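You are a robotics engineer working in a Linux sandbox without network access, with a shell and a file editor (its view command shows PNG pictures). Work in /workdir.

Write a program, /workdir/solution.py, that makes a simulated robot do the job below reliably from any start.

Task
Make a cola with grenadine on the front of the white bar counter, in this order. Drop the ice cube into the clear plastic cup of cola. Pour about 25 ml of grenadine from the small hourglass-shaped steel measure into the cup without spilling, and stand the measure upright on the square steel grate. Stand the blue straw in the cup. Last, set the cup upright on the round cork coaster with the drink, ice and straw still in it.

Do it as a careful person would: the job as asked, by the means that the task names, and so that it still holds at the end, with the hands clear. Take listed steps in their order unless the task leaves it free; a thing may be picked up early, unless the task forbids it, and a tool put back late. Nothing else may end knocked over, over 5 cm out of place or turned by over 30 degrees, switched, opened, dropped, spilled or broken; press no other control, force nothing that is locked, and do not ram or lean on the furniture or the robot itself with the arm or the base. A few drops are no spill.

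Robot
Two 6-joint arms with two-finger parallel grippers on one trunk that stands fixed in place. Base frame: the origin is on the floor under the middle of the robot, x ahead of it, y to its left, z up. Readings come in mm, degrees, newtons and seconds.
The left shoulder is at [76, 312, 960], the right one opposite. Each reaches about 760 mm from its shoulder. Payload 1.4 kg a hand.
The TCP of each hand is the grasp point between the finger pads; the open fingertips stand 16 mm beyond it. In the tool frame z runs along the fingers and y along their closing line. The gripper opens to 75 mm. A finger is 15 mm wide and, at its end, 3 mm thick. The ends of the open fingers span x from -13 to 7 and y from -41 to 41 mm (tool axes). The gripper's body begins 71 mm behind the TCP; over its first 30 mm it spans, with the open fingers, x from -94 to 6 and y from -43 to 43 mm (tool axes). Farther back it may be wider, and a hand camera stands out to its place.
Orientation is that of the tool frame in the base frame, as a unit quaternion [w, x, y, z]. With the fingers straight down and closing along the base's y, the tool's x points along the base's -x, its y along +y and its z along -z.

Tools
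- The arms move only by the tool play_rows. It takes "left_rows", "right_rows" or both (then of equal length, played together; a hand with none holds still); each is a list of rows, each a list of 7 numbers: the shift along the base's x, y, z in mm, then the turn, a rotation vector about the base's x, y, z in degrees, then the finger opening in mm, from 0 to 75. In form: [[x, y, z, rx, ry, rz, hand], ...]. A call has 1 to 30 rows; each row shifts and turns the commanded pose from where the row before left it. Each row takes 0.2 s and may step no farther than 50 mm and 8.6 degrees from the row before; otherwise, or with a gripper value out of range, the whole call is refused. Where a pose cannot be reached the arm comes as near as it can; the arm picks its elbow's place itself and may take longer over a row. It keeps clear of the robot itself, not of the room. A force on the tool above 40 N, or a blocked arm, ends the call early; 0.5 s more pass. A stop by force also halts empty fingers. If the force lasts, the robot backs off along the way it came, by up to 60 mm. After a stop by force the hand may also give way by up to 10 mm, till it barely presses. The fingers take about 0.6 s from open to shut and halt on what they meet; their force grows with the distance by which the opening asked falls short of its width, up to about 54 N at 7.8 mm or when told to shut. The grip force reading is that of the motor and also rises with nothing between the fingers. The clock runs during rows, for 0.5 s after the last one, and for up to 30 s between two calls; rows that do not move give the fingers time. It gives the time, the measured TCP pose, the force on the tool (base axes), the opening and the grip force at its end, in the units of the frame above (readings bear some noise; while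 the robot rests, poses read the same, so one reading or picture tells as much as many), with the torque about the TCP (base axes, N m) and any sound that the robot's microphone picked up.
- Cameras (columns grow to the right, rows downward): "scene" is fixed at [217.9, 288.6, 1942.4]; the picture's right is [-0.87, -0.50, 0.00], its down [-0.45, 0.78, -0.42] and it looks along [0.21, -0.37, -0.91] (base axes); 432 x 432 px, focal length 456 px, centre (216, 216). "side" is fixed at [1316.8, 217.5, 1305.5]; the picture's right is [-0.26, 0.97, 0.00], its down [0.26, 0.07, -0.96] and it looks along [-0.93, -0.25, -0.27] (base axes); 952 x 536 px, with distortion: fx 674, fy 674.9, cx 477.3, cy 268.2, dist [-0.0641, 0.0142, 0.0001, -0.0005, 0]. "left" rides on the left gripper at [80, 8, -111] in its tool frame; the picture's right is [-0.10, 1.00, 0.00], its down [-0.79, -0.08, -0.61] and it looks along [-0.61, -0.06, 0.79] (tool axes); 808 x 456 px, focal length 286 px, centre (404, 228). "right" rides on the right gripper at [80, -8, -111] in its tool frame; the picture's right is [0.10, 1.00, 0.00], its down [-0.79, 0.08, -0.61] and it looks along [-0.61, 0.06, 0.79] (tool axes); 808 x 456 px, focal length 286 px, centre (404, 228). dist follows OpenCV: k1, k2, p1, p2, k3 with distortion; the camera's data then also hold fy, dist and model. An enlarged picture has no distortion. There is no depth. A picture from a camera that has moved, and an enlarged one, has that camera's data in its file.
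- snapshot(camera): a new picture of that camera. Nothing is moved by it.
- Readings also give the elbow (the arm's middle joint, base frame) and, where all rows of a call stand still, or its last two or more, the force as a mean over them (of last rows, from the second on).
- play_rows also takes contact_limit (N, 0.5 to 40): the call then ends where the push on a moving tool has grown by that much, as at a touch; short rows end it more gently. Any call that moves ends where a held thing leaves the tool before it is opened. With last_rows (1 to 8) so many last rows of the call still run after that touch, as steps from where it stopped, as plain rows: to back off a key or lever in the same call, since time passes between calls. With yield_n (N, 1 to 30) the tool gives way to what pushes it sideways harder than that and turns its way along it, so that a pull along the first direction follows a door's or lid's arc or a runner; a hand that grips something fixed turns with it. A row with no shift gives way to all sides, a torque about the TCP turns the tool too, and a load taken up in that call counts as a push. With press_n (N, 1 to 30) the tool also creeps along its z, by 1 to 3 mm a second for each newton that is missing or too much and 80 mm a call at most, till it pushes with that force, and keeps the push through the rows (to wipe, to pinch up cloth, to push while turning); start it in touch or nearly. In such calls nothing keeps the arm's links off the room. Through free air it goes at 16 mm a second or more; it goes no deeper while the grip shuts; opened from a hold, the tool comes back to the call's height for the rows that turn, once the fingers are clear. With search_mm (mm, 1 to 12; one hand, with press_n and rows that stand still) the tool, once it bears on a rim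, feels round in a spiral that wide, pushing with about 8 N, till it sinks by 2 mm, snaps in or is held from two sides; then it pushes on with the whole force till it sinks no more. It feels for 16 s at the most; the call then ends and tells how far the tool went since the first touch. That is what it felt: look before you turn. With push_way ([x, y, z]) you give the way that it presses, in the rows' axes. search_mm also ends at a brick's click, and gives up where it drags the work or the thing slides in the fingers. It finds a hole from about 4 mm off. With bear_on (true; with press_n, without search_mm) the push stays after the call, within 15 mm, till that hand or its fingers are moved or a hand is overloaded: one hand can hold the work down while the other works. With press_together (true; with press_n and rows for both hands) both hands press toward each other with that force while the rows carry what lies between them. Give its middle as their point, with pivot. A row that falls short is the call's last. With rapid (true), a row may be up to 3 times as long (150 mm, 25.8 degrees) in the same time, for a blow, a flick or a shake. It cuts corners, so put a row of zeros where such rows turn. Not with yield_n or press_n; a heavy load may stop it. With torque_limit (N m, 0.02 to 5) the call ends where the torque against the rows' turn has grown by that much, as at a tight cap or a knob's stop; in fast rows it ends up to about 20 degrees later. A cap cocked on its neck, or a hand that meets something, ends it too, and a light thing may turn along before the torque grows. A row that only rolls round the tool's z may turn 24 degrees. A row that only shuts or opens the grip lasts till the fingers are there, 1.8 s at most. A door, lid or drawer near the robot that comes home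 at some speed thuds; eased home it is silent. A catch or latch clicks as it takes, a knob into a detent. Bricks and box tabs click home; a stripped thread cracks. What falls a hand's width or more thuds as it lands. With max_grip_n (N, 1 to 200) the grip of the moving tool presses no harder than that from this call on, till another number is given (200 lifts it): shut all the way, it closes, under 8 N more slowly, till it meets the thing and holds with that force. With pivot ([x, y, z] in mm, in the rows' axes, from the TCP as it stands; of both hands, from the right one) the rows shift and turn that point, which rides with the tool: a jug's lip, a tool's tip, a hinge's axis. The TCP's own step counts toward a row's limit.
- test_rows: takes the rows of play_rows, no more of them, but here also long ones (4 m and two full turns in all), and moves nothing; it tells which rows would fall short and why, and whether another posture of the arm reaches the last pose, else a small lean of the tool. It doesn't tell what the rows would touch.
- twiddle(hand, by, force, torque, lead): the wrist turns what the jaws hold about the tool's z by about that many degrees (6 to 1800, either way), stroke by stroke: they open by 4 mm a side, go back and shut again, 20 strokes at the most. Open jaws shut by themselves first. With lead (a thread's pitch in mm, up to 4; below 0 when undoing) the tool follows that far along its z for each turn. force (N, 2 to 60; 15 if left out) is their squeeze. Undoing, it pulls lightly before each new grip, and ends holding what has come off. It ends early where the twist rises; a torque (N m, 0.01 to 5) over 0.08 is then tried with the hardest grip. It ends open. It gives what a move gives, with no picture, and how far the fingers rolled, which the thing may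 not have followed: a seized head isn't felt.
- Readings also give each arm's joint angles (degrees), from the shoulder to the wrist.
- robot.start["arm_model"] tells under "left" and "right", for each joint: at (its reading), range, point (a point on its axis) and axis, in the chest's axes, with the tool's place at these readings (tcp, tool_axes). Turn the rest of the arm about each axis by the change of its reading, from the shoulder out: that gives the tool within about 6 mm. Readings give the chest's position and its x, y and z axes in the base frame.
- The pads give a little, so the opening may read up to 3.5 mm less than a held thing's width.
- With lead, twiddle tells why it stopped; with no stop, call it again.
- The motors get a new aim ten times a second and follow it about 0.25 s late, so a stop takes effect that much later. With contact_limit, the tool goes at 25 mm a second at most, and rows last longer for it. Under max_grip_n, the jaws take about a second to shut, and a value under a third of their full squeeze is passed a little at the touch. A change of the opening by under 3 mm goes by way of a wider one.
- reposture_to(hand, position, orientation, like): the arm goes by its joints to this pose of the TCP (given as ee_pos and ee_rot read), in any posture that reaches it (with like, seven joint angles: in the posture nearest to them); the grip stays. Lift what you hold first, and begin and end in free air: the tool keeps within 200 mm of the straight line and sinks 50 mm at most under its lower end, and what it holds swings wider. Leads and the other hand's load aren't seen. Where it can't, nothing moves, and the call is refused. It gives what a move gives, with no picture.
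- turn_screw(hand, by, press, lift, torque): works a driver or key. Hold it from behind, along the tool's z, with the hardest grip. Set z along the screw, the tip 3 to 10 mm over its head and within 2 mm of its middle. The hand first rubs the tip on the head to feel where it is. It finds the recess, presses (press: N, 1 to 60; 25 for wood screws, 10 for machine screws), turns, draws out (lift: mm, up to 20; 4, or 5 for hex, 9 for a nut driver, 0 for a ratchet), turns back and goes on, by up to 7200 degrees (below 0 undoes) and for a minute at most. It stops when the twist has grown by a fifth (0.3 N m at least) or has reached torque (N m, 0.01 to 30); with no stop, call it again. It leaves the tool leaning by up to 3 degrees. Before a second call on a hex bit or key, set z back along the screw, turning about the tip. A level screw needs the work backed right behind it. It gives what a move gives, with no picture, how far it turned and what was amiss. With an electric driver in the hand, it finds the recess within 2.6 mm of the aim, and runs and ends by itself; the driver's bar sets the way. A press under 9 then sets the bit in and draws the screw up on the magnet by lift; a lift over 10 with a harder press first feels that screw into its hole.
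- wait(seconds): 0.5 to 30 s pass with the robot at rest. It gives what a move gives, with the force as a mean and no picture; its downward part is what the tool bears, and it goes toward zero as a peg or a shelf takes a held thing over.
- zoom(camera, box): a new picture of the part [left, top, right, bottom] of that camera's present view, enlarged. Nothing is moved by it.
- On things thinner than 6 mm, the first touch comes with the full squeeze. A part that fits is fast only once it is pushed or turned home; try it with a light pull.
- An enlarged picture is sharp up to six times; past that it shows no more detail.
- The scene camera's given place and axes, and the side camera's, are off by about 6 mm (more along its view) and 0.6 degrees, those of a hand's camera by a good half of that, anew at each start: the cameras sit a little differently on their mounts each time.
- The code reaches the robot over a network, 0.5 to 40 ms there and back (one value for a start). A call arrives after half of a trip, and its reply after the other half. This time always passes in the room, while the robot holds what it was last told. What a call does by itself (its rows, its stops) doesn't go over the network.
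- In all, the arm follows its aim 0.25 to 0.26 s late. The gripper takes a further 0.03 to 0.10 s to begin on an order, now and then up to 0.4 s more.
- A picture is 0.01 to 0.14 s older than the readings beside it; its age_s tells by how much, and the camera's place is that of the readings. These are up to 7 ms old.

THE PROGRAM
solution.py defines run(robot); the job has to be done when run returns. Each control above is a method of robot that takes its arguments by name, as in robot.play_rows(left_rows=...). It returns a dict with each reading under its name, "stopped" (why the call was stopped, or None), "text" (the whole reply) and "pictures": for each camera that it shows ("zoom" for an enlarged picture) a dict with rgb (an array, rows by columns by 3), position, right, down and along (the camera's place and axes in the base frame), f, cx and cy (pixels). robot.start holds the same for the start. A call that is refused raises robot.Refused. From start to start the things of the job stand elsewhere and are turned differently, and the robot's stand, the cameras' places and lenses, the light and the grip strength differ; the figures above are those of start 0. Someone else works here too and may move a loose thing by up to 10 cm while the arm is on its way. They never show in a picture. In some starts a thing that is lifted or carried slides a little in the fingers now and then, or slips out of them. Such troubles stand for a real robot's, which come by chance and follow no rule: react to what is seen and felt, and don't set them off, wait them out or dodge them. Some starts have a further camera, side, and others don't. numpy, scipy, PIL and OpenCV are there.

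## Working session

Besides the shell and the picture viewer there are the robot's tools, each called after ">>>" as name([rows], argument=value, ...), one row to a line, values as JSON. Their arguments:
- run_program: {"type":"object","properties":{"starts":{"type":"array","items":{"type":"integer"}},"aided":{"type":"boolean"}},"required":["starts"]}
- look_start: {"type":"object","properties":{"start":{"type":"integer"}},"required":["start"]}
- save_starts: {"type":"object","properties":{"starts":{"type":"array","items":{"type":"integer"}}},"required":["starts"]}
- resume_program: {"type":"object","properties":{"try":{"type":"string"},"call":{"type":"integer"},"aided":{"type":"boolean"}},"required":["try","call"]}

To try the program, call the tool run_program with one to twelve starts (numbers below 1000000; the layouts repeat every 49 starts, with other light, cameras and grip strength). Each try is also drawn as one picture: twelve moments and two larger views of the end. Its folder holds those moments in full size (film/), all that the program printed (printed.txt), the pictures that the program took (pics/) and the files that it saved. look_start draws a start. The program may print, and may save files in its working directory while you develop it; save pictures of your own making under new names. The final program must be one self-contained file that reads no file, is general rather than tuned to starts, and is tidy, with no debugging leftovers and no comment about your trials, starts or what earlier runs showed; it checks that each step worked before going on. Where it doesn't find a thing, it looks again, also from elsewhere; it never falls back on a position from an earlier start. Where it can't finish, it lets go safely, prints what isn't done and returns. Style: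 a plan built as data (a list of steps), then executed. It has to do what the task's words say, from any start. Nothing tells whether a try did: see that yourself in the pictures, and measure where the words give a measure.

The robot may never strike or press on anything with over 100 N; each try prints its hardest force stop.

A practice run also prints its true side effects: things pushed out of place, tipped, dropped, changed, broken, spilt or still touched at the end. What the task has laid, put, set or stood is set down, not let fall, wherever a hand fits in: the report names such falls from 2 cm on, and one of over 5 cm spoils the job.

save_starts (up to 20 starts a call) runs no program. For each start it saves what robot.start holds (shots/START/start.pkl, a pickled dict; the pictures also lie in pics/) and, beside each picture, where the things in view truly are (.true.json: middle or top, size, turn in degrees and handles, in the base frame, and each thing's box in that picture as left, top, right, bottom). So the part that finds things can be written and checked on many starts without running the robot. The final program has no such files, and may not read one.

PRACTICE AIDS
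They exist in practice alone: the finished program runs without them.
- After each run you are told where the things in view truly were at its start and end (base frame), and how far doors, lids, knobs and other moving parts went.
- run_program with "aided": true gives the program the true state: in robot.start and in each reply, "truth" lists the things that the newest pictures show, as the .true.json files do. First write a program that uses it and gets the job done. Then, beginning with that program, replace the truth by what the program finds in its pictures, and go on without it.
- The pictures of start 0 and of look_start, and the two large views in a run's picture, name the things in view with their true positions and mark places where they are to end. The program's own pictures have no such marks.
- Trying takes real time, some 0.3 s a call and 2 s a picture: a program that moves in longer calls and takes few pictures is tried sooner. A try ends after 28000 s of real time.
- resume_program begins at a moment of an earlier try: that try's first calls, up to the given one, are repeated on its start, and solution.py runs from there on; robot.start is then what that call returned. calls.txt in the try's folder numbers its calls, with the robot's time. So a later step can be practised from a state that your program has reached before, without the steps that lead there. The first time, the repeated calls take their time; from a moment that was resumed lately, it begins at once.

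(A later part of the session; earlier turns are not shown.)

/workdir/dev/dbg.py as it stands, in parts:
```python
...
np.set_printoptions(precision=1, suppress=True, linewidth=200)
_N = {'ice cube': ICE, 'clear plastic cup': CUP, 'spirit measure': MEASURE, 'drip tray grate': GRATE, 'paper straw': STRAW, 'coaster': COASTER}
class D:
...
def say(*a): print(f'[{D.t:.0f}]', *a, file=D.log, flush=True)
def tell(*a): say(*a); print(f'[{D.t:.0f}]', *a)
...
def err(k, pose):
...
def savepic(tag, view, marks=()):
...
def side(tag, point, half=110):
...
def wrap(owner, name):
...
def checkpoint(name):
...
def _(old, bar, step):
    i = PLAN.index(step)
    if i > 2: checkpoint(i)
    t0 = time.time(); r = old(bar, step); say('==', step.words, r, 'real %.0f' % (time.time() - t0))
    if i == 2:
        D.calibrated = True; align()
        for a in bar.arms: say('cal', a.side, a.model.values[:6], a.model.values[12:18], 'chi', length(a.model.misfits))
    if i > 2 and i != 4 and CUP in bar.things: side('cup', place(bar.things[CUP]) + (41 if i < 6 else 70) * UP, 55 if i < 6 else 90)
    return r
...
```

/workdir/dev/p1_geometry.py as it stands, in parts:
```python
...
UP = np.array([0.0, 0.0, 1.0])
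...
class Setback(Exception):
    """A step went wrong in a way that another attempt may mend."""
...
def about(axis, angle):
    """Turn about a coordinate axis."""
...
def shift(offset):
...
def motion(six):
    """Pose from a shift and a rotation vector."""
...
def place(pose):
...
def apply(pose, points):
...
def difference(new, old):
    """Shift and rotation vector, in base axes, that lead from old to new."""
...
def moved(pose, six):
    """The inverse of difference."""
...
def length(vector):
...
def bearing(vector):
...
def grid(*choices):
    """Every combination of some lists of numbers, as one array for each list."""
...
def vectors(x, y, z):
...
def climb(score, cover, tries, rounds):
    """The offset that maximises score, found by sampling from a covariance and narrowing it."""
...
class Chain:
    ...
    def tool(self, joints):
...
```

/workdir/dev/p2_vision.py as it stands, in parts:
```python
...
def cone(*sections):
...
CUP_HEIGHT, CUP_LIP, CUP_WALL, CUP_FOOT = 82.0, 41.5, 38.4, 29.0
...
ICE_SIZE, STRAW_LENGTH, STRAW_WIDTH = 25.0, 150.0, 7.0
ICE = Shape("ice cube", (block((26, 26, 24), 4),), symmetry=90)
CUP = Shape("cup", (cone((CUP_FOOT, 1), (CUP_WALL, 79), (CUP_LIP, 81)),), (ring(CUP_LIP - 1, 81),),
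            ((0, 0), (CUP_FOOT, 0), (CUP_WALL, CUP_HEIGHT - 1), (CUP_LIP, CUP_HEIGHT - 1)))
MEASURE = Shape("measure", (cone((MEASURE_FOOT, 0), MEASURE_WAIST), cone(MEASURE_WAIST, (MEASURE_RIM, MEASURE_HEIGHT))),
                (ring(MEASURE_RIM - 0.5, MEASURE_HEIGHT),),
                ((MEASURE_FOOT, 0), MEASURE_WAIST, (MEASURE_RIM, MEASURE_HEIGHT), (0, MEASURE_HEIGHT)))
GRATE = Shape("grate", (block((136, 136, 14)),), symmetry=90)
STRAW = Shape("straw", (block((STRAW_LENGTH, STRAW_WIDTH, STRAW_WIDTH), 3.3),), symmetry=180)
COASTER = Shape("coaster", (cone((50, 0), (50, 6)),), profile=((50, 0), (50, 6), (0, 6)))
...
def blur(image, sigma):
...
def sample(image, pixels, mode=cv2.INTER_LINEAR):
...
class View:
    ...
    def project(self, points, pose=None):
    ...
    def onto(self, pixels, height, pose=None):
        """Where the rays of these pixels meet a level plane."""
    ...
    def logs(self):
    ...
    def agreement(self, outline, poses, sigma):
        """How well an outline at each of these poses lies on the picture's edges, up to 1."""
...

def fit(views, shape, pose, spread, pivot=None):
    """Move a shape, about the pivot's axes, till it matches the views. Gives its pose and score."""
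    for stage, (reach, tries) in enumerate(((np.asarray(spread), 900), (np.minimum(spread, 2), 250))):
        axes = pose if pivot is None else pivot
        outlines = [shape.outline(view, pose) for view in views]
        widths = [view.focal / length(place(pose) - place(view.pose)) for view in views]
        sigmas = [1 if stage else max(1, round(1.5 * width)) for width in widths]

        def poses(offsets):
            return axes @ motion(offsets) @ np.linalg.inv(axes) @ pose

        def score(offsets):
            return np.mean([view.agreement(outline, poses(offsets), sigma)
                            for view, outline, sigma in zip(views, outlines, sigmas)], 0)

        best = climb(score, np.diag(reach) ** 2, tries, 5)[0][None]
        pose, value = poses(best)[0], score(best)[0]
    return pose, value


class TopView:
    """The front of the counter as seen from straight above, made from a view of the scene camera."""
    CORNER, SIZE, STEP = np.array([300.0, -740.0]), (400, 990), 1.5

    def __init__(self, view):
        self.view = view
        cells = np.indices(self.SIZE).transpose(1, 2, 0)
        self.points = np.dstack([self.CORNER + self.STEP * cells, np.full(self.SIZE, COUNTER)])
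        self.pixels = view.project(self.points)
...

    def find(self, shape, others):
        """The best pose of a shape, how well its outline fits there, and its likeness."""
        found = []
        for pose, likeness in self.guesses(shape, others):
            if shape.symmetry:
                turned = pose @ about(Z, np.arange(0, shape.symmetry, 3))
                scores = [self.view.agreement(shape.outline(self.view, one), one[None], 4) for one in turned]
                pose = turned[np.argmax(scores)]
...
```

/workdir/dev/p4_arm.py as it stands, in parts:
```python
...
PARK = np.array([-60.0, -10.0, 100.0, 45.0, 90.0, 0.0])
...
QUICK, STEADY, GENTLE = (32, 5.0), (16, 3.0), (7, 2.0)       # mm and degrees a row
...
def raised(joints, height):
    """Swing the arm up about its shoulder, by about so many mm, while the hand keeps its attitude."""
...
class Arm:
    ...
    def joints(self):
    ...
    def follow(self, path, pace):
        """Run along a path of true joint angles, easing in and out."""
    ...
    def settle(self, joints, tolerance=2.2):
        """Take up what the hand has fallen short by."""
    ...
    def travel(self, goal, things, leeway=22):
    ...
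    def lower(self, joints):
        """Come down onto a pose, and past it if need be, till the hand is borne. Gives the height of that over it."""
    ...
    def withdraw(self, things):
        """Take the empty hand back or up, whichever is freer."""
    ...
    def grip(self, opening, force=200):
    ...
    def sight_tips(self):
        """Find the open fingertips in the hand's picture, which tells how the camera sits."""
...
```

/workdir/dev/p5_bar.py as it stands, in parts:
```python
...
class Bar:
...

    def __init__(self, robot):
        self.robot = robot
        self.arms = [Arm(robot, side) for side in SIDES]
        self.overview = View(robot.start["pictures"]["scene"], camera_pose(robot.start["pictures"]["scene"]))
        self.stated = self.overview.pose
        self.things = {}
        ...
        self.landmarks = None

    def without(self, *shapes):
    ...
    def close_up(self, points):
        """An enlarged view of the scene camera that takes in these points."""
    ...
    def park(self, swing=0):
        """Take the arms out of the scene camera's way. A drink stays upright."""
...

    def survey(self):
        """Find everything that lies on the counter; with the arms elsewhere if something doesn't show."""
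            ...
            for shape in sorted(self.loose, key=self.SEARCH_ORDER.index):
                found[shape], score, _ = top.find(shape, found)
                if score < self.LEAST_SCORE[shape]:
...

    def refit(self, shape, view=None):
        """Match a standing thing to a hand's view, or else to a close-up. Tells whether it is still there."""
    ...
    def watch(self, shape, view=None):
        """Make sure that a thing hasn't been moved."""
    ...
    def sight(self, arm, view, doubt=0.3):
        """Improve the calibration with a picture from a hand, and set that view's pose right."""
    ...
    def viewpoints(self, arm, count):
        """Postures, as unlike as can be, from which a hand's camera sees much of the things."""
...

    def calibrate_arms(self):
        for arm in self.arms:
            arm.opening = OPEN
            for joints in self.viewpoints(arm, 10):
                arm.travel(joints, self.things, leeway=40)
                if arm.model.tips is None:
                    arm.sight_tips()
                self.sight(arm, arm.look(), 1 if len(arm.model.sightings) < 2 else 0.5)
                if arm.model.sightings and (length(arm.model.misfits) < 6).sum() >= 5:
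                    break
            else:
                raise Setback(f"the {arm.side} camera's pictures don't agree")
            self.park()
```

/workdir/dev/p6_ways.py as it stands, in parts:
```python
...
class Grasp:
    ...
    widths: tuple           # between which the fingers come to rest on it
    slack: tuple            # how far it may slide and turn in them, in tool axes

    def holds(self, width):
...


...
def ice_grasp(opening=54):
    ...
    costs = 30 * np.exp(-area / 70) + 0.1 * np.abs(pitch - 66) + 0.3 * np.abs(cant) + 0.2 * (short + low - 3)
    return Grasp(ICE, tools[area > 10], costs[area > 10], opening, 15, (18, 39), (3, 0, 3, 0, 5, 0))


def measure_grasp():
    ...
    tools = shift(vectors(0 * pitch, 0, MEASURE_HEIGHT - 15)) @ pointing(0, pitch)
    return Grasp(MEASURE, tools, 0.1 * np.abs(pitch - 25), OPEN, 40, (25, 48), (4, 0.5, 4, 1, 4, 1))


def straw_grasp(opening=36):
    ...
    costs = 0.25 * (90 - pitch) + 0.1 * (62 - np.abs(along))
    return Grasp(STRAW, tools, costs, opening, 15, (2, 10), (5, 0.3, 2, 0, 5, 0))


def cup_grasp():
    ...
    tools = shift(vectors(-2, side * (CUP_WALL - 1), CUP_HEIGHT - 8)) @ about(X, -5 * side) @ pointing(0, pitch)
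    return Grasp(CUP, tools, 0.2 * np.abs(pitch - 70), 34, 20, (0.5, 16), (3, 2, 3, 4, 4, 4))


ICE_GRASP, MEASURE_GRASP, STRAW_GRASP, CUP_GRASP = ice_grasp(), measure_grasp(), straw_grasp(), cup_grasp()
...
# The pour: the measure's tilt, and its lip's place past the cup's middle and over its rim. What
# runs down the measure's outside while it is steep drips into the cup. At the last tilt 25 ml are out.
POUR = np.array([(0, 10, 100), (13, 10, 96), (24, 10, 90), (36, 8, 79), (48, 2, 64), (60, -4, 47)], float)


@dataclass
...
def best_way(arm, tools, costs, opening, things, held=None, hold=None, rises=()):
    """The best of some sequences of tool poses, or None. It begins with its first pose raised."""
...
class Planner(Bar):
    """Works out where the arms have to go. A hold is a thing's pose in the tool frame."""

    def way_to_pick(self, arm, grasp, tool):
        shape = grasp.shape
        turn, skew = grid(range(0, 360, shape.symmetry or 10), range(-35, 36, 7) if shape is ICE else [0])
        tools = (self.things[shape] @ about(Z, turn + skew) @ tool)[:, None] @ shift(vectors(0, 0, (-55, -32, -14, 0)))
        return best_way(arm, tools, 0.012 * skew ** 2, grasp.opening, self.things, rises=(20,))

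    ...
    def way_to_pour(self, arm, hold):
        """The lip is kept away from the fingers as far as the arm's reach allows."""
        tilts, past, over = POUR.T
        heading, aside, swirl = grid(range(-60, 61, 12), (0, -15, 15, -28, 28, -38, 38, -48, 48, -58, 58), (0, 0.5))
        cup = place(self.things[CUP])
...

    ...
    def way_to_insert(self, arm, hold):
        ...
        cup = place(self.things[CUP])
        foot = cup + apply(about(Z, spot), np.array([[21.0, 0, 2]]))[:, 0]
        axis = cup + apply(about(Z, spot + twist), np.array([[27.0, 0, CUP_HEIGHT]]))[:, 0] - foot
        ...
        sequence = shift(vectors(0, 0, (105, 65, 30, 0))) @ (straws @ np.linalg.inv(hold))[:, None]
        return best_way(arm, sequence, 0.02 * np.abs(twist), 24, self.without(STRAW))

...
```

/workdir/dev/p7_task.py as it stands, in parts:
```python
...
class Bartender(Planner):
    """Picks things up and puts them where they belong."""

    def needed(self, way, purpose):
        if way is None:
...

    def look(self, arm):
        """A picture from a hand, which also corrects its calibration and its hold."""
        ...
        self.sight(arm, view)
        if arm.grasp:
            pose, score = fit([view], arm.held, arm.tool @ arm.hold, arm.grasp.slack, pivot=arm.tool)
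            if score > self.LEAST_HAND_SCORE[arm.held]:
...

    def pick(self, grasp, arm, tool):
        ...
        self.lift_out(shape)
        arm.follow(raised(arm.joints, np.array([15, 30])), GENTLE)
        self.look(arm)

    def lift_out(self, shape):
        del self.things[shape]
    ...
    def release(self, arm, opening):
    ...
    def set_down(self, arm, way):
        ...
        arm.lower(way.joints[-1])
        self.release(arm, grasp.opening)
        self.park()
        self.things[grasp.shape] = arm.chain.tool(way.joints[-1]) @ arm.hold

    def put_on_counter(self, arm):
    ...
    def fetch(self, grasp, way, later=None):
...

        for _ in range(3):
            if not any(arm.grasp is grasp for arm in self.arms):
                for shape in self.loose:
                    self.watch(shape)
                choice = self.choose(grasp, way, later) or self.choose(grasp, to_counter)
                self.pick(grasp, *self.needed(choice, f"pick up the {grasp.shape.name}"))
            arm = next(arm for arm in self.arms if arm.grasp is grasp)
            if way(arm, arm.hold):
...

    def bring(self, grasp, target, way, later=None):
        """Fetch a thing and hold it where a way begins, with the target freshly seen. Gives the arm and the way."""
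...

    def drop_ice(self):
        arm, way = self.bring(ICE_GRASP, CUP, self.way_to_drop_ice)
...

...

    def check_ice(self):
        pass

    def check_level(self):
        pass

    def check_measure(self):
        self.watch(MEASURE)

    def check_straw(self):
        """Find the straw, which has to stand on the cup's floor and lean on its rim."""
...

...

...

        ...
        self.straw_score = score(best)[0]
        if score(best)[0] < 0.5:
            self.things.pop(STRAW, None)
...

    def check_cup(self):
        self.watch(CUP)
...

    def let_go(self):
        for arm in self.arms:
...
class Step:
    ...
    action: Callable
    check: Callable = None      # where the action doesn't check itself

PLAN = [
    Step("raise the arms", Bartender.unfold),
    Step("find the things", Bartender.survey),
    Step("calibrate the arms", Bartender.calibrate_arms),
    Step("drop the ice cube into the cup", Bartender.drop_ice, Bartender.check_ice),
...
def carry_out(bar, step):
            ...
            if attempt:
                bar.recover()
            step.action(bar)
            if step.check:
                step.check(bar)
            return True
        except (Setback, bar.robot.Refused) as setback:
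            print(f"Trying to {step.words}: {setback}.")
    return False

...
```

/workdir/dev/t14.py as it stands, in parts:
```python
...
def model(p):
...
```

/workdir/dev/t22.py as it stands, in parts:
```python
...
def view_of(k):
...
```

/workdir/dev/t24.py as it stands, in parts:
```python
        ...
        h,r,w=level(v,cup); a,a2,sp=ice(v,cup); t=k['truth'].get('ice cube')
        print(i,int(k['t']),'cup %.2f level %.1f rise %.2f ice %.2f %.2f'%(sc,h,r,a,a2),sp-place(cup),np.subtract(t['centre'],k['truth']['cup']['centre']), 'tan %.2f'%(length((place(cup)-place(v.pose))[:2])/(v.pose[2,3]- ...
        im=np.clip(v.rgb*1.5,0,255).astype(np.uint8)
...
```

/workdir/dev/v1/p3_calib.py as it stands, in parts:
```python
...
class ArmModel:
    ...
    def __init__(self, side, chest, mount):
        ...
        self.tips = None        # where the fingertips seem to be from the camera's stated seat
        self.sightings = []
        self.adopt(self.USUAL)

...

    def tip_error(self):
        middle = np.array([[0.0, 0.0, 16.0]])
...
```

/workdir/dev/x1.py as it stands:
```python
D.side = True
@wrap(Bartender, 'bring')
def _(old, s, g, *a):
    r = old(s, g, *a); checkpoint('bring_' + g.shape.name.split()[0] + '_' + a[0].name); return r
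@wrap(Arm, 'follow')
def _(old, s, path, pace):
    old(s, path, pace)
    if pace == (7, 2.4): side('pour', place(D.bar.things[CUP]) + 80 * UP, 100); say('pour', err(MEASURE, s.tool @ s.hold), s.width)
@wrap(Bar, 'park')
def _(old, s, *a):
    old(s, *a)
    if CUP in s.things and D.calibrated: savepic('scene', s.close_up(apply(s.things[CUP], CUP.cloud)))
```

View /workdir/dev/a.png

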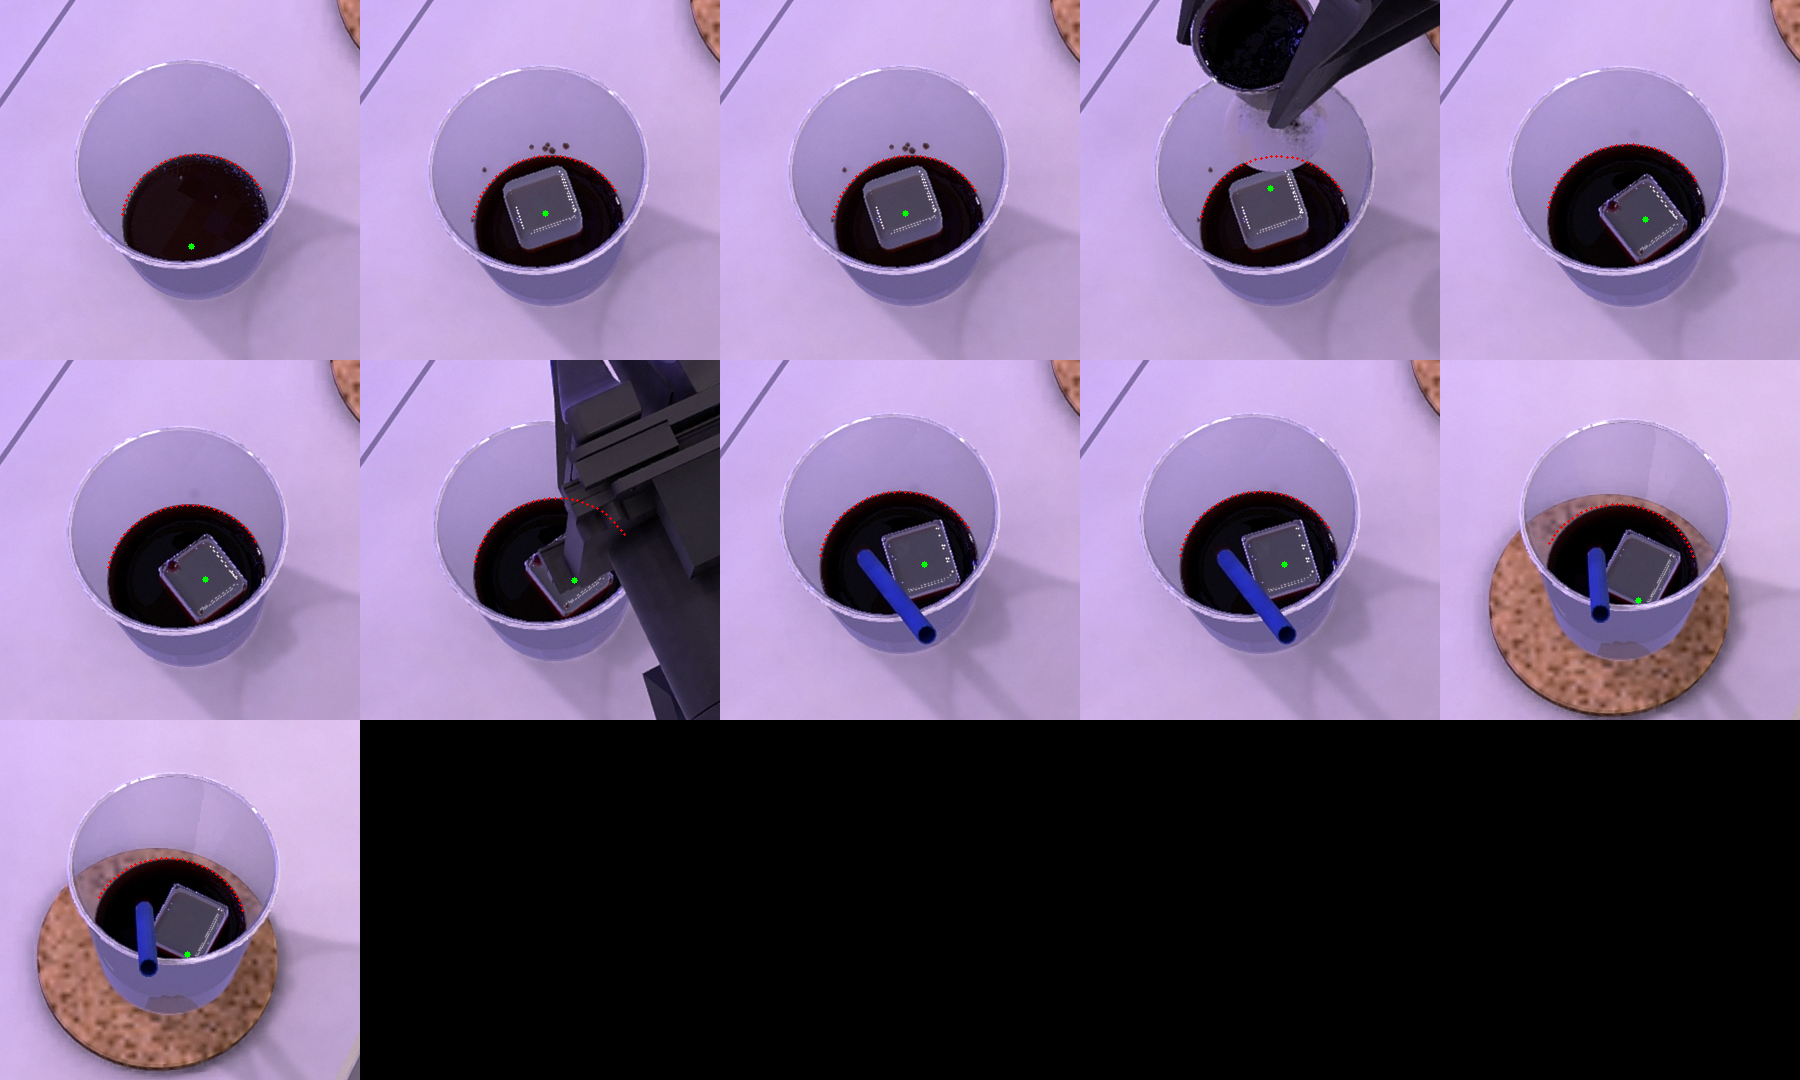

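```bash
cd /workdir/dev; mkdir -p v2; cp p[0-9]_*.py dbg.py x1.py v2/; python - <<'E'
import re
def sub(f,a,b):
    s=open(f).read(); assert s.count(a)==1,(f,a,s.count(a)); open(f,'w').write(s.replace(a,b))
s=open('p2_vision.py').read()
i=s.index('def fit(views'); j=s.index('class TopView')
s=s[:i]+'''def fit(views, shape, start, spread, pivot=None, caution=0.0):
    """Move a shape, about the pivot's axes, till it matches the views. Gives its pose and score."""
    axes, spread, best = start if pivot is None else pivot, np.asarray(spread), np.zeros((1, 6))

    def poses(offsets):
        return axes @ motion(offsets) @ np.linalg.inv(axes) @ start

    def match(offsets):
        return np.mean([view.agreement(outline, poses(offsets), sigma)
                        for view, outline, sigma in zip(views, outlines, sigmas)], 0)

    def score(offsets):
        return match(best + offsets) - caution * np.log1p(length(2 * (best + offsets) / (spread + 1e-3)) ** 2)

    for coarse, reach, tries in ((True, spread, 900), (False, np.minimum(spread, 2), 250)):
        outlines = [shape.outline(view, poses(best)[0]) for view in views]
        widths = [view.focal / length(place(start) - place(view.pose)) for view in views]
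        sigmas = [max(1, round(1.5 * width)) if coarse else 1 for width in widths]
        best = best + climb(score, np.diag(reach) ** 2, tries, 5)[0]
    return poses(best)[0], match(best)[0]


'''+s[j:]
s+='''

class Drink:
    """What a close-up from above shows in the cup."""
    ML_PER_MM = 2.35        # of the level, with the ice in

    def __init__(self, view, cup):
        self.view, self.cup = view, shift(place(cup))
        self.grey = blur(view.logs.mean(2), 1.2)

    def seen(self, image, points):
        return sample(image, self.view.project(apply(self.cup, points)))

    def level(self):
        """The height at which the far wall turns from dark to light."""
        heights = np.arange(4, 45, 0.25)
        wall = vectors(CUP_FOOT - 2 + (CUP_WALL - CUP_FOOT) * heights / CUP_HEIGHT, 0, heights)
        away = bearing(place(self.cup) - place(self.view.pose))
        profile = np.median(self.seen(self.grey, apply(about(Z, away + np.arange(-70, 71, 4)), wall)), 0)
        return heights[6:-6][np.argmax(profile[12:] - profile[:-12])]

    def ice(self):
        """Where the cube lies, from the cup's middle, and how many square mm of it show through the mouth."""
        spots = vectors(*grid(*[range(-26, 27)] * 2), 20)
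        spots = spots[length(spots[:, :2]) < 26]
        mouth = self.view.onto(self.view.project(apply(self.cup, spots)), self.cup[Z, 3] + CUP_HEIGHT)
        spots = spots[length((mouth - place(self.cup))[:, :2]) < CUP_WALL - 3]
        grey = self.seen(self.grey, spots[None])[0]
        light = np.clip((grey - np.percentile(grey, 10) - 0.6) / 0.3, -1, 1)
        middles = vectors(*grid(*[range(-14, 15, 2)] * 2), 20)
        middles = middles[length(middles[:, :2]) < 15]
        areas = (length(middles[:, None] - spots) < 14) @ light
        return middles[np.argmax(areas), :2], areas.max()

    def straw(self):
        """The pose of a straw that stands on the cup's floor and leans on its rim, or None."""
        blue = self.view.logs[..., 2] - self.view.logs[..., 0]
        blue = blur(np.clip(blue - np.median(blue), 0, 0.5) / 0.5, 2)
        stations = np.linspace(40, 175, 46)
        weights = np.where(stations < STRAW_LENGTH, 1, -1) / (stations < STRAW_LENGTH).sum()

        def poses(values):
            foot = vectors(values[:, 0], values[:, 1], 4)
            axis = apply(about(Z, values[:, 2]), np.array([[CUP_WALL - 4, 0, CUP_HEIGHT]]))[:, 0] - foot
            return shift(foot) @ about(Z, bearing(axis)) @ about(Y, -np.degrees(np.arcsin(axis[:, Z] / length(axis))))

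        def score(values):
            outside = np.maximum(0, length(values[:, :2]) - CUP_FOOT + 3)
            return self.seen(blue, apply(poses(values), vectors(stations, 0, 0))) @ weights - 0.1 * outside

        guesses = np.column_stack(grid(range(-24, 25, 4), range(-24, 25, 4), range(0, 360, 5)))
        guess = guesses[np.argmax(score(guesses))]
        best = guess + climb(lambda offsets: score(guess + offsets), np.diag([9.0, 9, 16]), 300, 4)[0][None]
        self.straw_score = score(best)[0]
        if score(best)[0] < 0.45:
            return None
        return self.cup @ poses(best)[0] @ shift((STRAW_LENGTH / 2, 0, -STRAW_WIDTH / 2))
'''
open('p2_vision.py','w').write(s)

f='p6_ways.py'
sub(f,"    slack: tuple            # how far it may slide and turn in them, in tool axes","    slack: tuple = ()       # how far it may slide and turn in them, where the hand's camera can tell")
sub(f,"opening, 15, (18, 39), (3, 0, 3, 0, 5, 0))","opening, 15, (18, 39))")
sub(f,"(4, 0.5, 4, 1, 4, 1))","(4, 1, 4, 1, 8, 0))")
sub(f,"opening, 15, (2, 10), (5, 0.3, 2, 0, 5, 0))","opening, 15, (2, 10))")
sub(f,"(3, 2, 3, 4, 4, 4))","(4, 2, 4, 4, 6, 2))")
sub(f,'''drips into the cup. At the last tilt 25 ml are out.
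POUR = np.array([(0, 10, 100), (13, 10, 96), (24, 10, 90), (36, 8, 79), (48, 2, 64), (60, -4, 47)], float)
''','''drips into the cup.
POUR = np.array([(0, 10, 100), (13, 10, 96), (24, 10, 90), (36, 8, 79), (48, 2, 64), (60, -4, 47), (80, -12, 32)], float)
DOSE, DOSE_TILT, ML_PER_DEGREE = 25.0, 64.0, 0.7
''')
sub(f,'''A hold is a thing's pose in the tool frame."""
''','''A hold is a thing's pose in the tool frame."""

    def __init__(self, robot):
        super().__init__(robot)
        self.tilt = DOSE_TILT           # at which the pour ends
        self.ice_spot = np.zeros(2)     # from the cup's middle
''')
sub(f,"        tilts, past, over = POUR.T\n","        tilts = np.linspace(0, self.tilt, 6)\n        past, over = (np.interp(tilts, POUR[:, 0], POUR[:, column]) for column in (1, 2))\n")
sub(f,"np.array([[21.0, 0, 2]])","np.array([[21.0, 0, 4]])")
sub(f,"        return best_way(arm, sequence, 0.02 * np.abs(twist), 24, self.without(STRAW))","        costs = 0.02 * np.abs(twist) + 2 * np.maximum(0, 25 - length((foot - cup)[:, :2] - self.ice_spot))\n        return best_way(arm, sequence, costs, 24, self.without(STRAW))")

f='p7_task.py'
sub(f,'''    def needed(self, way, purpose):''','''    def __init__(self, robot):
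        super().__init__(robot)
        self.levels = {}        # of the drink, before a thing went into it

    def needed(self, way, purpose):''')
sub(f,'''        if arm.grasp:
            pose, score = fit([view], arm.held, arm.tool @ arm.hold, arm.grasp.slack, pivot=arm.tool)''','''        if arm.grasp and arm.grasp.slack:
            pose, score = fit([view], arm.held, arm.tool @ arm.hold, arm.grasp.slack, pivot=arm.tool, caution=0.015)''')
sub(f,'''        arm.follow(raised(arm.joints, np.array([15, 30])), GENTLE)
        self.look(arm)
''','''        arm.follow(raised(arm.joints, np.array([15, 30])), GENTLE)
        if grasp.slack:
            self.look(arm)
''')
sub(f,'''        self.release(arm, grasp.opening)
        self.park()
        self.things[grasp.shape] = arm.chain.tool(way.joints[-1]) @ arm.hold
''','''        foot, planned = (place(tool @ arm.hold) for tool in (arm.tool, arm.chain.tool(way.joints[-1])))
        self.release(arm, grasp.opening)
        self.things[grasp.shape] = arm.chain.tool(way.joints[-1]) @ arm.hold
        self.things[grasp.shape][:2, 3] = foot[:2]
        self.park()
'''.replace("foot, planned = (place(tool @ arm.hold) for tool in (arm.tool, arm.chain.tool(way.joints[-1])))","foot = place(arm.tool @ arm.hold)"))
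sub(f,'''                for shape in self.loose:
                    self.watch(shape)
''','''                if grasp.shape not in self.things:
                    self.search(grasp.shape)
                for shape in self.loose:
                    self.watch(shape)
''')
s=open(f).read()
i=s.index('    def drop_ice(self):'); j=s.index('    def let_go(self):')
s=s[:i]+'''    def drink(self):
        """Look into the cup."""
        self.park()
        view = self.close_up(apply(self.things[CUP], cone((CUP_LIP, 0), (75, 135))))
        self.watch(CUP, view)
        return Drink(view, self.things[CUP])

    def drop_ice(self):
        if ICE not in self.levels:
            self.levels[ICE] = self.drink().level()
        arm, way = self.bring(ICE_GRASP, CUP, self.way_to_drop_ice)
        arm.settle(way.joints[0])
        arm.follow(way.joints[1:], GENTLE)
        arm.grasp = None
        arm.grip(38)
        arm.follow(way.joints[::-1], STEADY)

    def ice_is_in(self):
        if ICE in self.things or self.holder(ICE):
            return False
        drink = self.drink()
        self.levels[MEASURE] = drink.level()
        return drink.ice()[1] > 60 or self.levels[MEASURE] > self.levels[ICE] + 2.5

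    def pour(self):
        arm, way = self.bring(MEASURE_GRASP, CUP, self.way_to_pour, self.way_to_grate)
        arm.settle(way.joints[0])
        arm.follow(way.joints[1:], (7, 2.4))
        self.robot.wait(seconds=3)
        self.poured_at = self.tilt
        arm.follow(way.joints[::-1], STEADY)
        self.robot.wait(seconds=1)

    def dose_is_in(self):
        """Measure the dose by the drink's level. If it is short, the next pour goes steeper."""
        if not self.poured_at:
            return False
        dose = (self.drink().level() - self.levels[MEASURE]) * Drink.ML_PER_MM
        print(f"The drink has risen by about {dose:.0f} ml.")
        self.tilt = min(self.poured_at + (DOSE - dose) / ML_PER_DEGREE, POUR[-1, 0])
        return dose > DOSE - 5 or self.poured_at == POUR[-1, 0] and dose > DOSE / 2

    def stand_measure(self):
        self.set_down(*self.bring(MEASURE_GRASP, GRATE, self.way_to_grate))

    def stands_on(self, shape, base, reach):
        """Whether a thing is seen upright within so many mm of the middle of a base."""
        if shape not in self.things or shape in self.loose:
            return False
        if not self.refit(shape):
            del self.things[shape]
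            return False
        if base in self.loose:
            self.loose.remove(base)
        return np.abs(place(np.linalg.inv(self.things[base]) @ self.things[shape])[:2]).max() < reach

    def measure_is_on_grate(self):
        return self.stands_on(MEASURE, GRATE, 52)

    def insert_straw(self):
        if not self.holder(STRAW):
            self.ice_spot = self.drink().ice()[0]
        arm, way = self.bring(STRAW_GRASP, CUP, self.way_to_insert)
        arm.settle(way.joints[0])
        arm.follow(way.joints[1:-1], GENTLE)
        arm.lower(way.joints[-1])
        self.release(arm, 24)

    def straw_is_in(self):
        if STRAW in self.loose or self.holder(STRAW):
            return False
        pose = self.drink().straw()
        self.things.pop(STRAW, None)
        if pose is not None:
            self.things[STRAW] = pose
        return pose is not None

    def serve(self):
        self.set_down(*self.bring(CUP_GRASP, COASTER, self.way_to_coaster))

    def cup_is_served(self):
        return self.stands_on(CUP, COASTER, 15) and self.straw_is_in()

    def recover(self):
        """After a setback: get the hands clear and look at everything anew."""
        for arm in self.arms:
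            if arm.grasp and not arm.grasp.holds(arm.width):
                arm.grasp = None
            if not arm.grasp and np.abs(arm.joints[1:] - PARK[1:]).max() > 8:
                arm.withdraw(self.things)
        self.survey()

'''+s[j:]
s=s.replace('''        self.levels = {}        # of the drink, before a thing went into it
''','''        self.levels = {}        # of the drink, before a thing went into it
        self.poured_at = 0      # the tilt of the last pour

    def holder(self, shape):
        return next((arm for arm in self.arms if arm.held is shape), None)

    def search(self, shape):
        """Find a thing that has got lost."""
        self.loose.append(shape)
        try:
            self.survey()
        except Setback:
            self.loose.remove(shape)
            raise
''')
s=s.replace("            if not any(arm.grasp is grasp for arm in self.arms):","            if not self.holder(grasp.shape):").replace("            arm = next(arm for arm in self.arms if arm.grasp is grasp)","            arm = self.holder(grasp.shape)")
s=s.replace("    check: Callable = None      # where the action doesn't check itself","    done: Callable = None       # tells whether it has worked, where the action doesn't check itself")
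for a,b in (('check_ice','ice_is_in'),('check_level','dose_is_in'),('check_measure','measure_is_on_grate'),('check_straw','straw_is_in'),('check_cup','cup_is_served')): s=s.replace('Bartender.'+a,'Bartender.'+b)
s=s.replace('''                bar.recover()
            step.action(bar)
            if step.check:
                step.check(bar)
            return True
''','''                bar.recover()
                if step.done and step.done(bar):
                    return True
            step.action(bar)
            if not step.done or step.done(bar):
                return True
            raise Setback("it hasn't worked")
''')
open(f,'w').write(s)
E
cat > t25.py <<'E'
from t22 import *
K=pickle.load(open(sys.argv[1],'rb'))
for i,k in enumerate(K):
    if k['tag']=='scene' and 'cup' in k['things']:
        v=view_of(k); cup=k['things']['cup']; u=v.project(place(cup)[None]+UP*40)[0]
        if np.abs(u-216).max()>60 or v.focal<1200: continue
        cup,sc=fit([v],CUP,cup,(3,3,0,0,0,0)); d=Drink(v,cup); d.straw()
        print(i,int(k['t']),'cup %.2f level %.1f'%(sc,d.level()),d.ice(),np.subtract(k['truth']['ice cube']['centre'],k['truth']['cup']['centre']),'straw %.2f'%d.straw_score)
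for name,ids,ref,g in (('measure',(22,24,27,28),22,MEASURE_GRASP),('cup',(53,55),53,CUP_GRASP)):
  s=S[name]; k=K[ref]
  p=k['things'][name].copy(); ax=np.cross(p[:3,Z],UP); p=moved(p,np.r_[0,0,0,np.degrees(ax)]); hold=np.linalg.inv(k['tool'])@p
  for i in ids:
    k=K[i]; v=view_of(k); T=k['tool']
    for six in ((0,0,0,0,0,0),(0,0,0,0,6,0),(0,0,0,0,-6,0),(0,0,0,0,12,0),(0,0,0,0,-12,0),(6,0,0,0,0,0),(-5,0,4,0,8,0)):
        p,sc=fit([v],s,T@motion(six)@hold,g.slack,pivot=T,caution=0.015); e=np.linalg.inv(T)@p@np.linalg.inv(hold)
        print(name,i,six,'%.2f'%sc,np.round(difference(e,np.eye(4)),1))
E
python t25.py ../runs/013_start0/keep.pkl
```

```text
1 79 cup 0.73 level 11.8 (array([-8., 12.]), np.float32(-272.97095)) [ 72. 175. -29.] straw 0.19
12 117 cup 0.70 level 15.0 (array([ 4., -4.]), np.float32(600.64264)) [  5.  -5. -25.] straw 0.25
15 117 cup 0.70 level 15.2 (array([ 4., -4.]), np.float32(600.5397)) [  5.  -5. -25.] straw 0.23
25 139 cup 0.69 level 15.0 (array([ 6., -4.]), np.float32(607.2376)) [  5.  -5. -25.] straw 0.33
31 187 cup 0.73 level 25.8 (array([-4., -4.]), np.float32(592.50085)) [ -5.  -2. -23.] straw 0.35
35 187 cup 0.73 level 26.0 (array([-4., -4.]), np.float32(592.63306)) [ -5.  -2. -23.] straw 0.36
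43 214 cup 0.74 level 25.5 (array([-6., -8.]), np.float32(606.3009)) [ -5.  -2. -23.] straw 0.34
45 234 cup 0.69 level 25.8 (array([-4., -6.]), np.float32(592.3159)) [ -6.  -6. -23.] straw 0.95
49 234 cup 0.69 level 25.8 (array([-4., -6.]), np.float32(591.9753)) [ -6.  -6. -23.] straw 0.95
57 275 cup 0.68 level 25.2 (array([-6., -8.]), np.float32(556.89435)) [ -6.  -5. -22.] straw 0.97
58 275 cup 0.73 level 25.2 (array([-4., -8.]), np.float32(561.6089)) [ -6.  -5. -22.] straw 0.97
measure 22 (0, 0, 0, 0, 0, 0) 0.41 [-0.8  1.   1.4 -1.3  1.1  0. ]
measure 22 (0, 0, 0, 0, 6, 0) 0.41 [-0.8  0.8  1.3 -2.1  1.2 -0.1]
measure 22 (0, 0, 0, 0, -6, 0) 0.41 [-0.7  0.7  1.  -2.   0.4  0.1]
measure 22 (0, 0, 0, 0, 12, 0) 0.41 [-0.9  0.9  1.5 -2.1  1.5 -0.2]
measure 22 (0, 0, 0, 0, -12, 0) 0.41 [-0.4  0.5  0.4 -2.2 -0.4  0.2]
measure 22 (6, 0, 0, 0, 0, 0) 0.40 [-0.2  0.9 -0.  -1.6 -1.3  0. ]
measure 22 (-5, 0, 4, 0, 8, 0) 0.41 [-0.8  0.8  1.4 -2.2  1.2 -0.2]
measure 24 (0, 0, 0, 0, 0, 0) 0.38 [ 0.4  1.5 -1.2 -0.5 -2.5  0. ]
measure 24 (0, 0, 0, 0, 6, 0) 0.38 [ 0.4  1.5 -1.1 -0.5 -2.2 -0. ]
measure 24 (0, 0, 0, 0, -6, 0) 0.38 [ 0.5  1.5 -1.4 -0.5 -2.9  0. ]
measure 24 (0, 0, 0, 0, 12, 0) 0.38 [ 0.4  1.5 -1.1 -0.6 -2.3 -0.1]
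measure 24 (0, 0, 0, 0, -12, 0) 0.38 [ 1.3  1.3 -2.5 -0.8 -4.9  0.1]
measure 24 (6, 0, 0, 0, 0, 0) 0.38 [ 1.2  1.3 -2.4 -0.9 -4.5  0. ]
measure 24 (-5, 0, 4, 0, 8, 0) 0.40 [ 0.2  0.3 -0.9 -3.1 -1.9 -0.2]
measure 27 (0, 0, 0, 0, 0, 0) 0.47 [ 0.1  0.9 -1.  -1.3 -1.5  0. ]
measure 27 (0, 0, 0, 0, 6, 0) 0.48 [-0.3  0.8 -0.  -1.7  0.1 -0.1]
measure 27 (0, 0, 0, 0, -6, 0) 0.46 [ 0.1  0.8 -0.9 -1.2 -1.2  0.1]
measure 27 (0, 0, 0, 0, 12, 0) 0.47 [-0.4  0.8  0.2 -2.   0.7 -0.2]
measure 27 (0, 0, 0, 0, -12, 0) 0.47 [-0.4  0.7  0.3 -1.5  0.6  0.2]
measure 27 (6, 0, 0, 0, 0, 0) 0.48 [ 0.2  0.6 -1.3 -2.1 -1.9  0. ]
measure 27 (-5, 0, 4, 0, 8, 0) 0.48 [-0.2  0.8 -0.4 -2.  -0.6 -0.1]
measure 28 (0, 0, 0, 0, 0, 0) 0.40 [-0.3  1.   0.2 -1.1 -0.5  0. ]
measure 28 (0, 0, 0, 0, 6, 0) 0.41 [-0.5  0.9  0.5 -1.9  0.2 -0.1]
measure 28 (0, 0, 0, 0, -6, 0) 0.41 [-0.4  0.8  0.3 -1.4  0.   0.1]
measure 28 (0, 0, 0, 0, 12, 0) 0.41 [-0.4  0.9  0.5 -2.2  0.2 -0.2]
measure 28 (0, 0, 0, 0, -12, 0) 0.41 [-0.4  0.8  0.4 -1.6 -0.6  0.2]
measure 28 (6, 0, 0, 0, 0, 0) 0.42 [-0.5  0.8  0.4 -1.8  0.1  0. ]
measure 28 (-5, 0, 4, 0, 8, 0) 0.41 [-0.5  0.9  0.5 -2.   0.3 -0.1]
cup 53 (0, 0, 0, 0, 0, 0) 0.70 [-5.2  0.1  0.1  0.4  1.6 -0.9]
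cup 53 (0, 0, 0, 0, 6, 0) 0.71 [-5.6  0.5  0.5  0.6  1.9 -0.8]
cup 53 (0, 0, 0, 0, -6, 0) 0.71 [-5.6  0.3  0.4  0.5  1.9 -0.8]
cup 53 (0, 0, 0, 0, 12, 0) 0.71 [-5.7  0.4  0.5  0.5  1.9 -0.9]
cup 53 (0, 0, 0, 0, -12, 0) 0.70 [-5.4  0.1  0.5  0.2  1.5 -1. ]
cup 53 (6, 0, 0, 0, 0, 0) 0.70 [-2.2  0.2 -0.7  1.8  1.3  3.9]
cup 53 (-5, 0, 4, 0, 8, 0) 0.71 [-5.7  0.5  0.4  0.6  2.  -0.9]
cup 55 (0, 0, 0, 0, 0, 0) 0.65 [-3.9  0.8 -0.5  1.7  1.2  0.8]
cup 55 (0, 0, 0, 0, 6, 0) 0.63 [-4.   0.8  0.2  2.2  1.9  1.8]
cup 55 (0, 0, 0, 0, -6, 0) 0.62 [-4.3  0.6  1.2  1.4  1.6  1. ]
cup 55 (0, 0, 0, 0, 12, 0) 0.66 [-6.1  0.3  0.5  0.2  2.1 -2. ]
cup 55 (0, 0, 0, 0, -12, 0) 0.63 [-5.   0.9  1.6  1.7  2.1  0.6]
cup 55 (6, 0, 0, 0, 0, 0) 0.66 [-1.4  0.5 -1.   2.2  0.6  4.5]
cup 55 (-5, 0, 4, 0, 8, 0) 0.63 [-5.5  0.6  1.8  1.2  2.5  0. ]
```

```bash
cd /workdir/dev; python - <<'E'
def sub(f,a,b):
    s=open(f).read(); assert s.count(a)==1,(f,a,s.count(a)); open(f,'w').write(s.replace(a,b))
f='p2_vision.py'
sub(f,"if score(best)[0] < 0.45:","if score(best)[0] < 0.5:")
sub(f,'''    def find(self, shape, others):
        """The best pose of a shape, how well its outline fits there, and its likeness."""
        found = []
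        for pose, likeness in self.guesses(shape, others):''','''    def find(self, shape, others, last=None):
        """The best pose of a shape, how well its outline fits there, and its likeness."""
        found, guesses = [], list(self.guesses(shape, others))
        for pose, likeness in guesses + ([] if last is None else [(last, guesses[0][1])]):''')
sub('p5_bar.py',"top.find(shape, found)","top.find(shape, found, self.things.get(shape))")
sub('p5_bar.py','''    def survey(self):''','''    def arms_are_raised(self):
        return all(np.abs(arm.joints - PARK).max() < 8 for arm in self.arms)

    def things_are_found(self):
        return all(shape in self.things for shape in self.loose)

    def survey(self):''')
s=open('p5_bar.py').read(); i=s.index('    def calibrate_arms(self):')
s=s[:i]+'''    def calibrate_arms(self):
        for arm in self.arms:
            for joints in self.viewpoints(arm, 10):
                if arm.model.is_sure():
                    break
                arm.travel(joints, self.things, leeway=40)
                if arm.model.tips is None:
                    arm.sight_tips()
                self.sight(arm, arm.look(), 1 if len(arm.model.sightings) < 2 else 0.5)
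            self.park()

    def arms_are_calibrated(self):
        return all(arm.model.is_sure() for arm in self.arms)
'''
open('p5_bar.py','w').write(s)
f='p3_calib.py'
sub(f,"        self.sightings = []\n","        self.sightings, self.misfits = [], np.zeros((0, 6))\n")
sub(f,"    def tip_error(self):","    def is_sure(self):\n        return (length(self.misfits) < 6).sum() >= 5\n\n    def tip_error(self):")
f='p7_task.py'
sub(f,"    done: Callable = None       # tells whether it has worked, where the action doesn't check itself","    done: Callable")
sub(f,"Bartender.unfold)","Bartender.unfold, Bartender.arms_are_raised)")
sub(f,"Bartender.survey)","Bartender.survey, Bartender.things_are_found)")
sub(f,"Bartender.calibrate_arms)","Bartender.calibrate_arms, Bartender.arms_are_calibrated)")
sub(f,"Bartender.cup_is_served),\n","Bartender.cup_is_on_coaster),\n    Step(\"have the straw in the served cup\", Bartender.insert_straw, Bartender.straw_is_in),\n")
sub(f,'''    def cup_is_served(self):
        return self.stands_on(CUP, COASTER, 15) and self.straw_is_in()''','''    def cup_is_on_coaster(self):
        return self.stands_on(CUP, COASTER, 15)''')
sub(f,'''                if step.done and step.done(bar):
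                    return True
            step.action(bar)
            if not step.done or step.done(bar):
''','''            if step.done(bar):
                return True
            step.action(bar)
            if step.done(bar):
''')
sub(f,'''        self.things[grasp.shape][:2, 3] = foot[:2]
''','''        self.things[grasp.shape][:2, 3] = foot[:2]
        self.refit(grasp.shape, self.look(arm))
''')
sub('dbg.py',"    if i > 2 and i != 4 and CUP in bar.things: side(","    if i in (3, 4, 6, 7) and CUP in bar.things: side(")
E
cat > x1.py <<'E'
D.side = True
@wrap(Bartender, 'bring')
def _(old, s, g, *a):
    r = old(s, g, *a); checkpoint('bring_' + g.shape.name.split()[0] + '_' + a[0].name); say('brought', err(g.shape, r[0].tool @ r[0].hold), 'cost %.1f' % r[1].cost); return r
@wrap(Arm, 'follow')
def _(old, s, path, pace):
    old(s, path, pace)
    if pace == (7, 2.4): side('pour', place(D.bar.things[CUP]) + 80 * UP, 100); savepic('pour', s.look()); tell('pour', err(MEASURE, s.tool @ s.hold), s.width)
@wrap(Drink, 'level')
def _(old, s): r = old(s); say('level', r, 'pic', savepic('drink', s.view)); return r
@wrap(Drink, 'ice')
def _(old, s): r = old(s); say('ice', r, np.subtract(D.truth[ICE]['centre'], D.truth[CUP]['centre']) if D.truth else ''); return r
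@wrap(Drink, 'straw')
def _(old, s): r = old(s); say('straw %.2f' % s.straw_score, r is not None and err(STRAW, r), 'pic', savepic('drink', s.view, [] if r is None else [(STRAW, r)])); return r
E
./build.sh dev x1.py; python t16.py "[1,16,33,46,11]"
```

```text
1690 ../solution.py
1 ic:l46/2+5 >8 me:l20/2+0 >20 >6 st:l66/4+6 >10 cu:l40/6+6 >1 1s
16 ic:l36/14+8 >8 me:r25/1+0 RELAY[535  18] me:l20/1+0 >8 RELAY[535  18] me:r25/1+0 >1 st:l66/3+6 >10 cu:l40/6+6 >1 2s
33 ic:l34/7+34 >8 me:l25/1+0 >4 RELAY[543 106] me:r17/4+1 >11 st:l74/4+4 >13 cu:l50/1+4 >1 1s
46 ic:l33/34+19 >7 me:r20/1+0 >20 >1 st:l74/3+4 >14 cu:l40/7+6 >1 1s
11 ic:l46/2+7 >21 me:r20/1+0 >20 >1 st:l74/4+4 >9 cu:r40/6+6 >1 2s
```

>>> run_program(starts=[50,16,46], aided=true)

```text
start 50: the program ran to its end; ended at 472 s after 291 calls; force stops 0; side effects: none; picture: runs/014_start50/film.png
truly, at the start (base frame, mm): ice cube middle [661.0, 227.0, 912.0], turned -36.0 degrees; clear plastic cup middle [653.0, 101.0, 941.0], turned -35.0 degrees; spirit measure middle [657.0, -92.0, 944.0], turned -30.0 degrees; drip tray grate middle [523.0, -269.0, 907.0], turned -94.0 degrees; paper straw middle [530.0, 370.0, 904.0], turned -90.0 degrees; cup lane top [653.0, 101.0, 904.0], turned -35.0 degrees; coaster middle [519.0, -1.0, 903.0], turned 91.0 degrees
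truly, at the end (base frame, mm): ice cube middle [524.0, 6.0, 924.0], turned -125.0 degrees; clear plastic cup middle [518.0, -2.0, 947.0], turned -62.0 degrees; spirit measure middle [507.0, -252.0, 958.0], turned -48.0 degrees; drip tray grate middle [523.0, -269.0, 907.0], turned -94.0 degrees; paper straw middle [527.0, 17.0, 973.0], turned 84.0 degrees; cup lane top [518.0, -2.0, 910.0], turned -62.0 degrees; coaster middle [522.0, -2.0, 903.0], turned 91.0 degrees
Trying to pour the grenadine into the cup: the measure is not where it was.
Trying to pour the grenadine into the cup: the cup is not where it was.
Trying to pour the grenadine into the cup: no hand can reach the cup from here.
[317] pour measure est-true [-2.4 -1.  -0.1] tilt 64/64 40.1
The drink has risen by about 22 ml.
The drink stands on the coaster.
[471] calls 291 real 1868 cpu 80

start 16: the program ran to its end; ended at 388 s after 233 calls; force stops 0; side effects: none; picture: runs/014_start16/film.png
truly, at the start (base frame, mm): ice cube middle [695.0, 161.0, 912.0], turned 125.0 degrees; clear plastic cup middle [592.0, 124.0, 941.0], turned -76.0 degrees; spirit measure middle [714.0, -299.0, 944.0], turned -88.0 degrees; drip tray grate middle [544.0, -396.0, 907.0], turned -167.0 degrees; paper straw middle [530.0, 270.0, 904.0], turned -90.0 degrees; cup lane top [592.0, 124.0, 904.0], turned -76.0 degrees; coaster middle [550.0, -121.0, 903.0], turned 153.0 degrees
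truly, at the end (base frame, mm): ice cube middle [549.0, -127.0, 926.0], turned 172.0 degrees; clear plastic cup middle [550.0, -118.0, 947.0], turned -85.0 degrees; spirit measure middle [550.0, -396.0, 958.0], turned -106.0 degrees; drip tray grate middle [544.0, -396.0, 907.0], turned -167.0 degrees; paper straw middle [571.0, -129.0, 973.0], turned -7.0 degrees; cup lane top [550.0, -118.0, 910.0], turned -85.0 degrees; coaster middle [553.0, -124.0, 903.0], turned 153.0 degrees
[195] pour measure est-true [-0.3  0.3 -1.3] tilt 64/66 40.5
The drink has risen by about 22 ml.
The drink stands on the coaster.
[387] calls 233 real 1583 cpu 73

start 46: the program ran to its end; ended at 133 s after 106 calls; force stops 0; side effects: none; picture: runs/014_start46/film.png
truly, at the start (base frame, mm): ice cube middle [720.0, 53.0, 912.0], turned 13.0 degrees; clear plastic cup middle [563.0, 64.0, 941.0], turned -27.0 degrees; spirit measure middle [720.0, -104.0, 944.0], turned -140.0 degrees; drip tray grate middle [700.0, -319.0, 907.0], turned 155.0 degrees; paper straw middle [580.0, 320.0, 904.0], turned -90.0 degrees; cup lane top [563.0, 64.0, 904.0], turned -27.0 degrees; coaster middle [548.0, -100.0, 903.0], turned -144.0 degrees
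truly, at the end (base frame, mm): ice cube middle [741.0, 41.0, 912.0], turned 17.0 degrees; clear plastic cup middle [563.0, 64.0, 941.0], turned -27.0 degrees; spirit measure middle [720.0, -104.0, 944.0], turned -140.0 degrees; drip tray grate middle [700.0, -319.0, 907.0], turned 155.0 degrees; paper straw middle [580.0, 320.0, 904.0], turned -90.0 degrees; cup lane top [563.0, 64.0, 904.0], turned -27.0 degrees; coaster middle [548.0, -100.0, 903.0], turned -144.0 degrees
Trying to raise the arms: the left arm was stopped (left hand out of reach, approached as far as the arm can).
Trying to drop the ice cube into the cup: the fingers missed the ice cube.
Trying to drop the ice cube into the cup: no hand can pick up the ice cube from here.
Trying to drop the ice cube into the cup: no hand can pick up the ice cube from here.
Trying to drop the ice cube into the cup: no hand can pick up the ice cube from here.
Not done: drop the ice cube into the cup; pour the grenadine into the cup; stand the measure on the grate; stand the straw in the cup; set the cup on the coaster; have the straw in the served cup.
[118] calls 106 real 343 cpu 43
```

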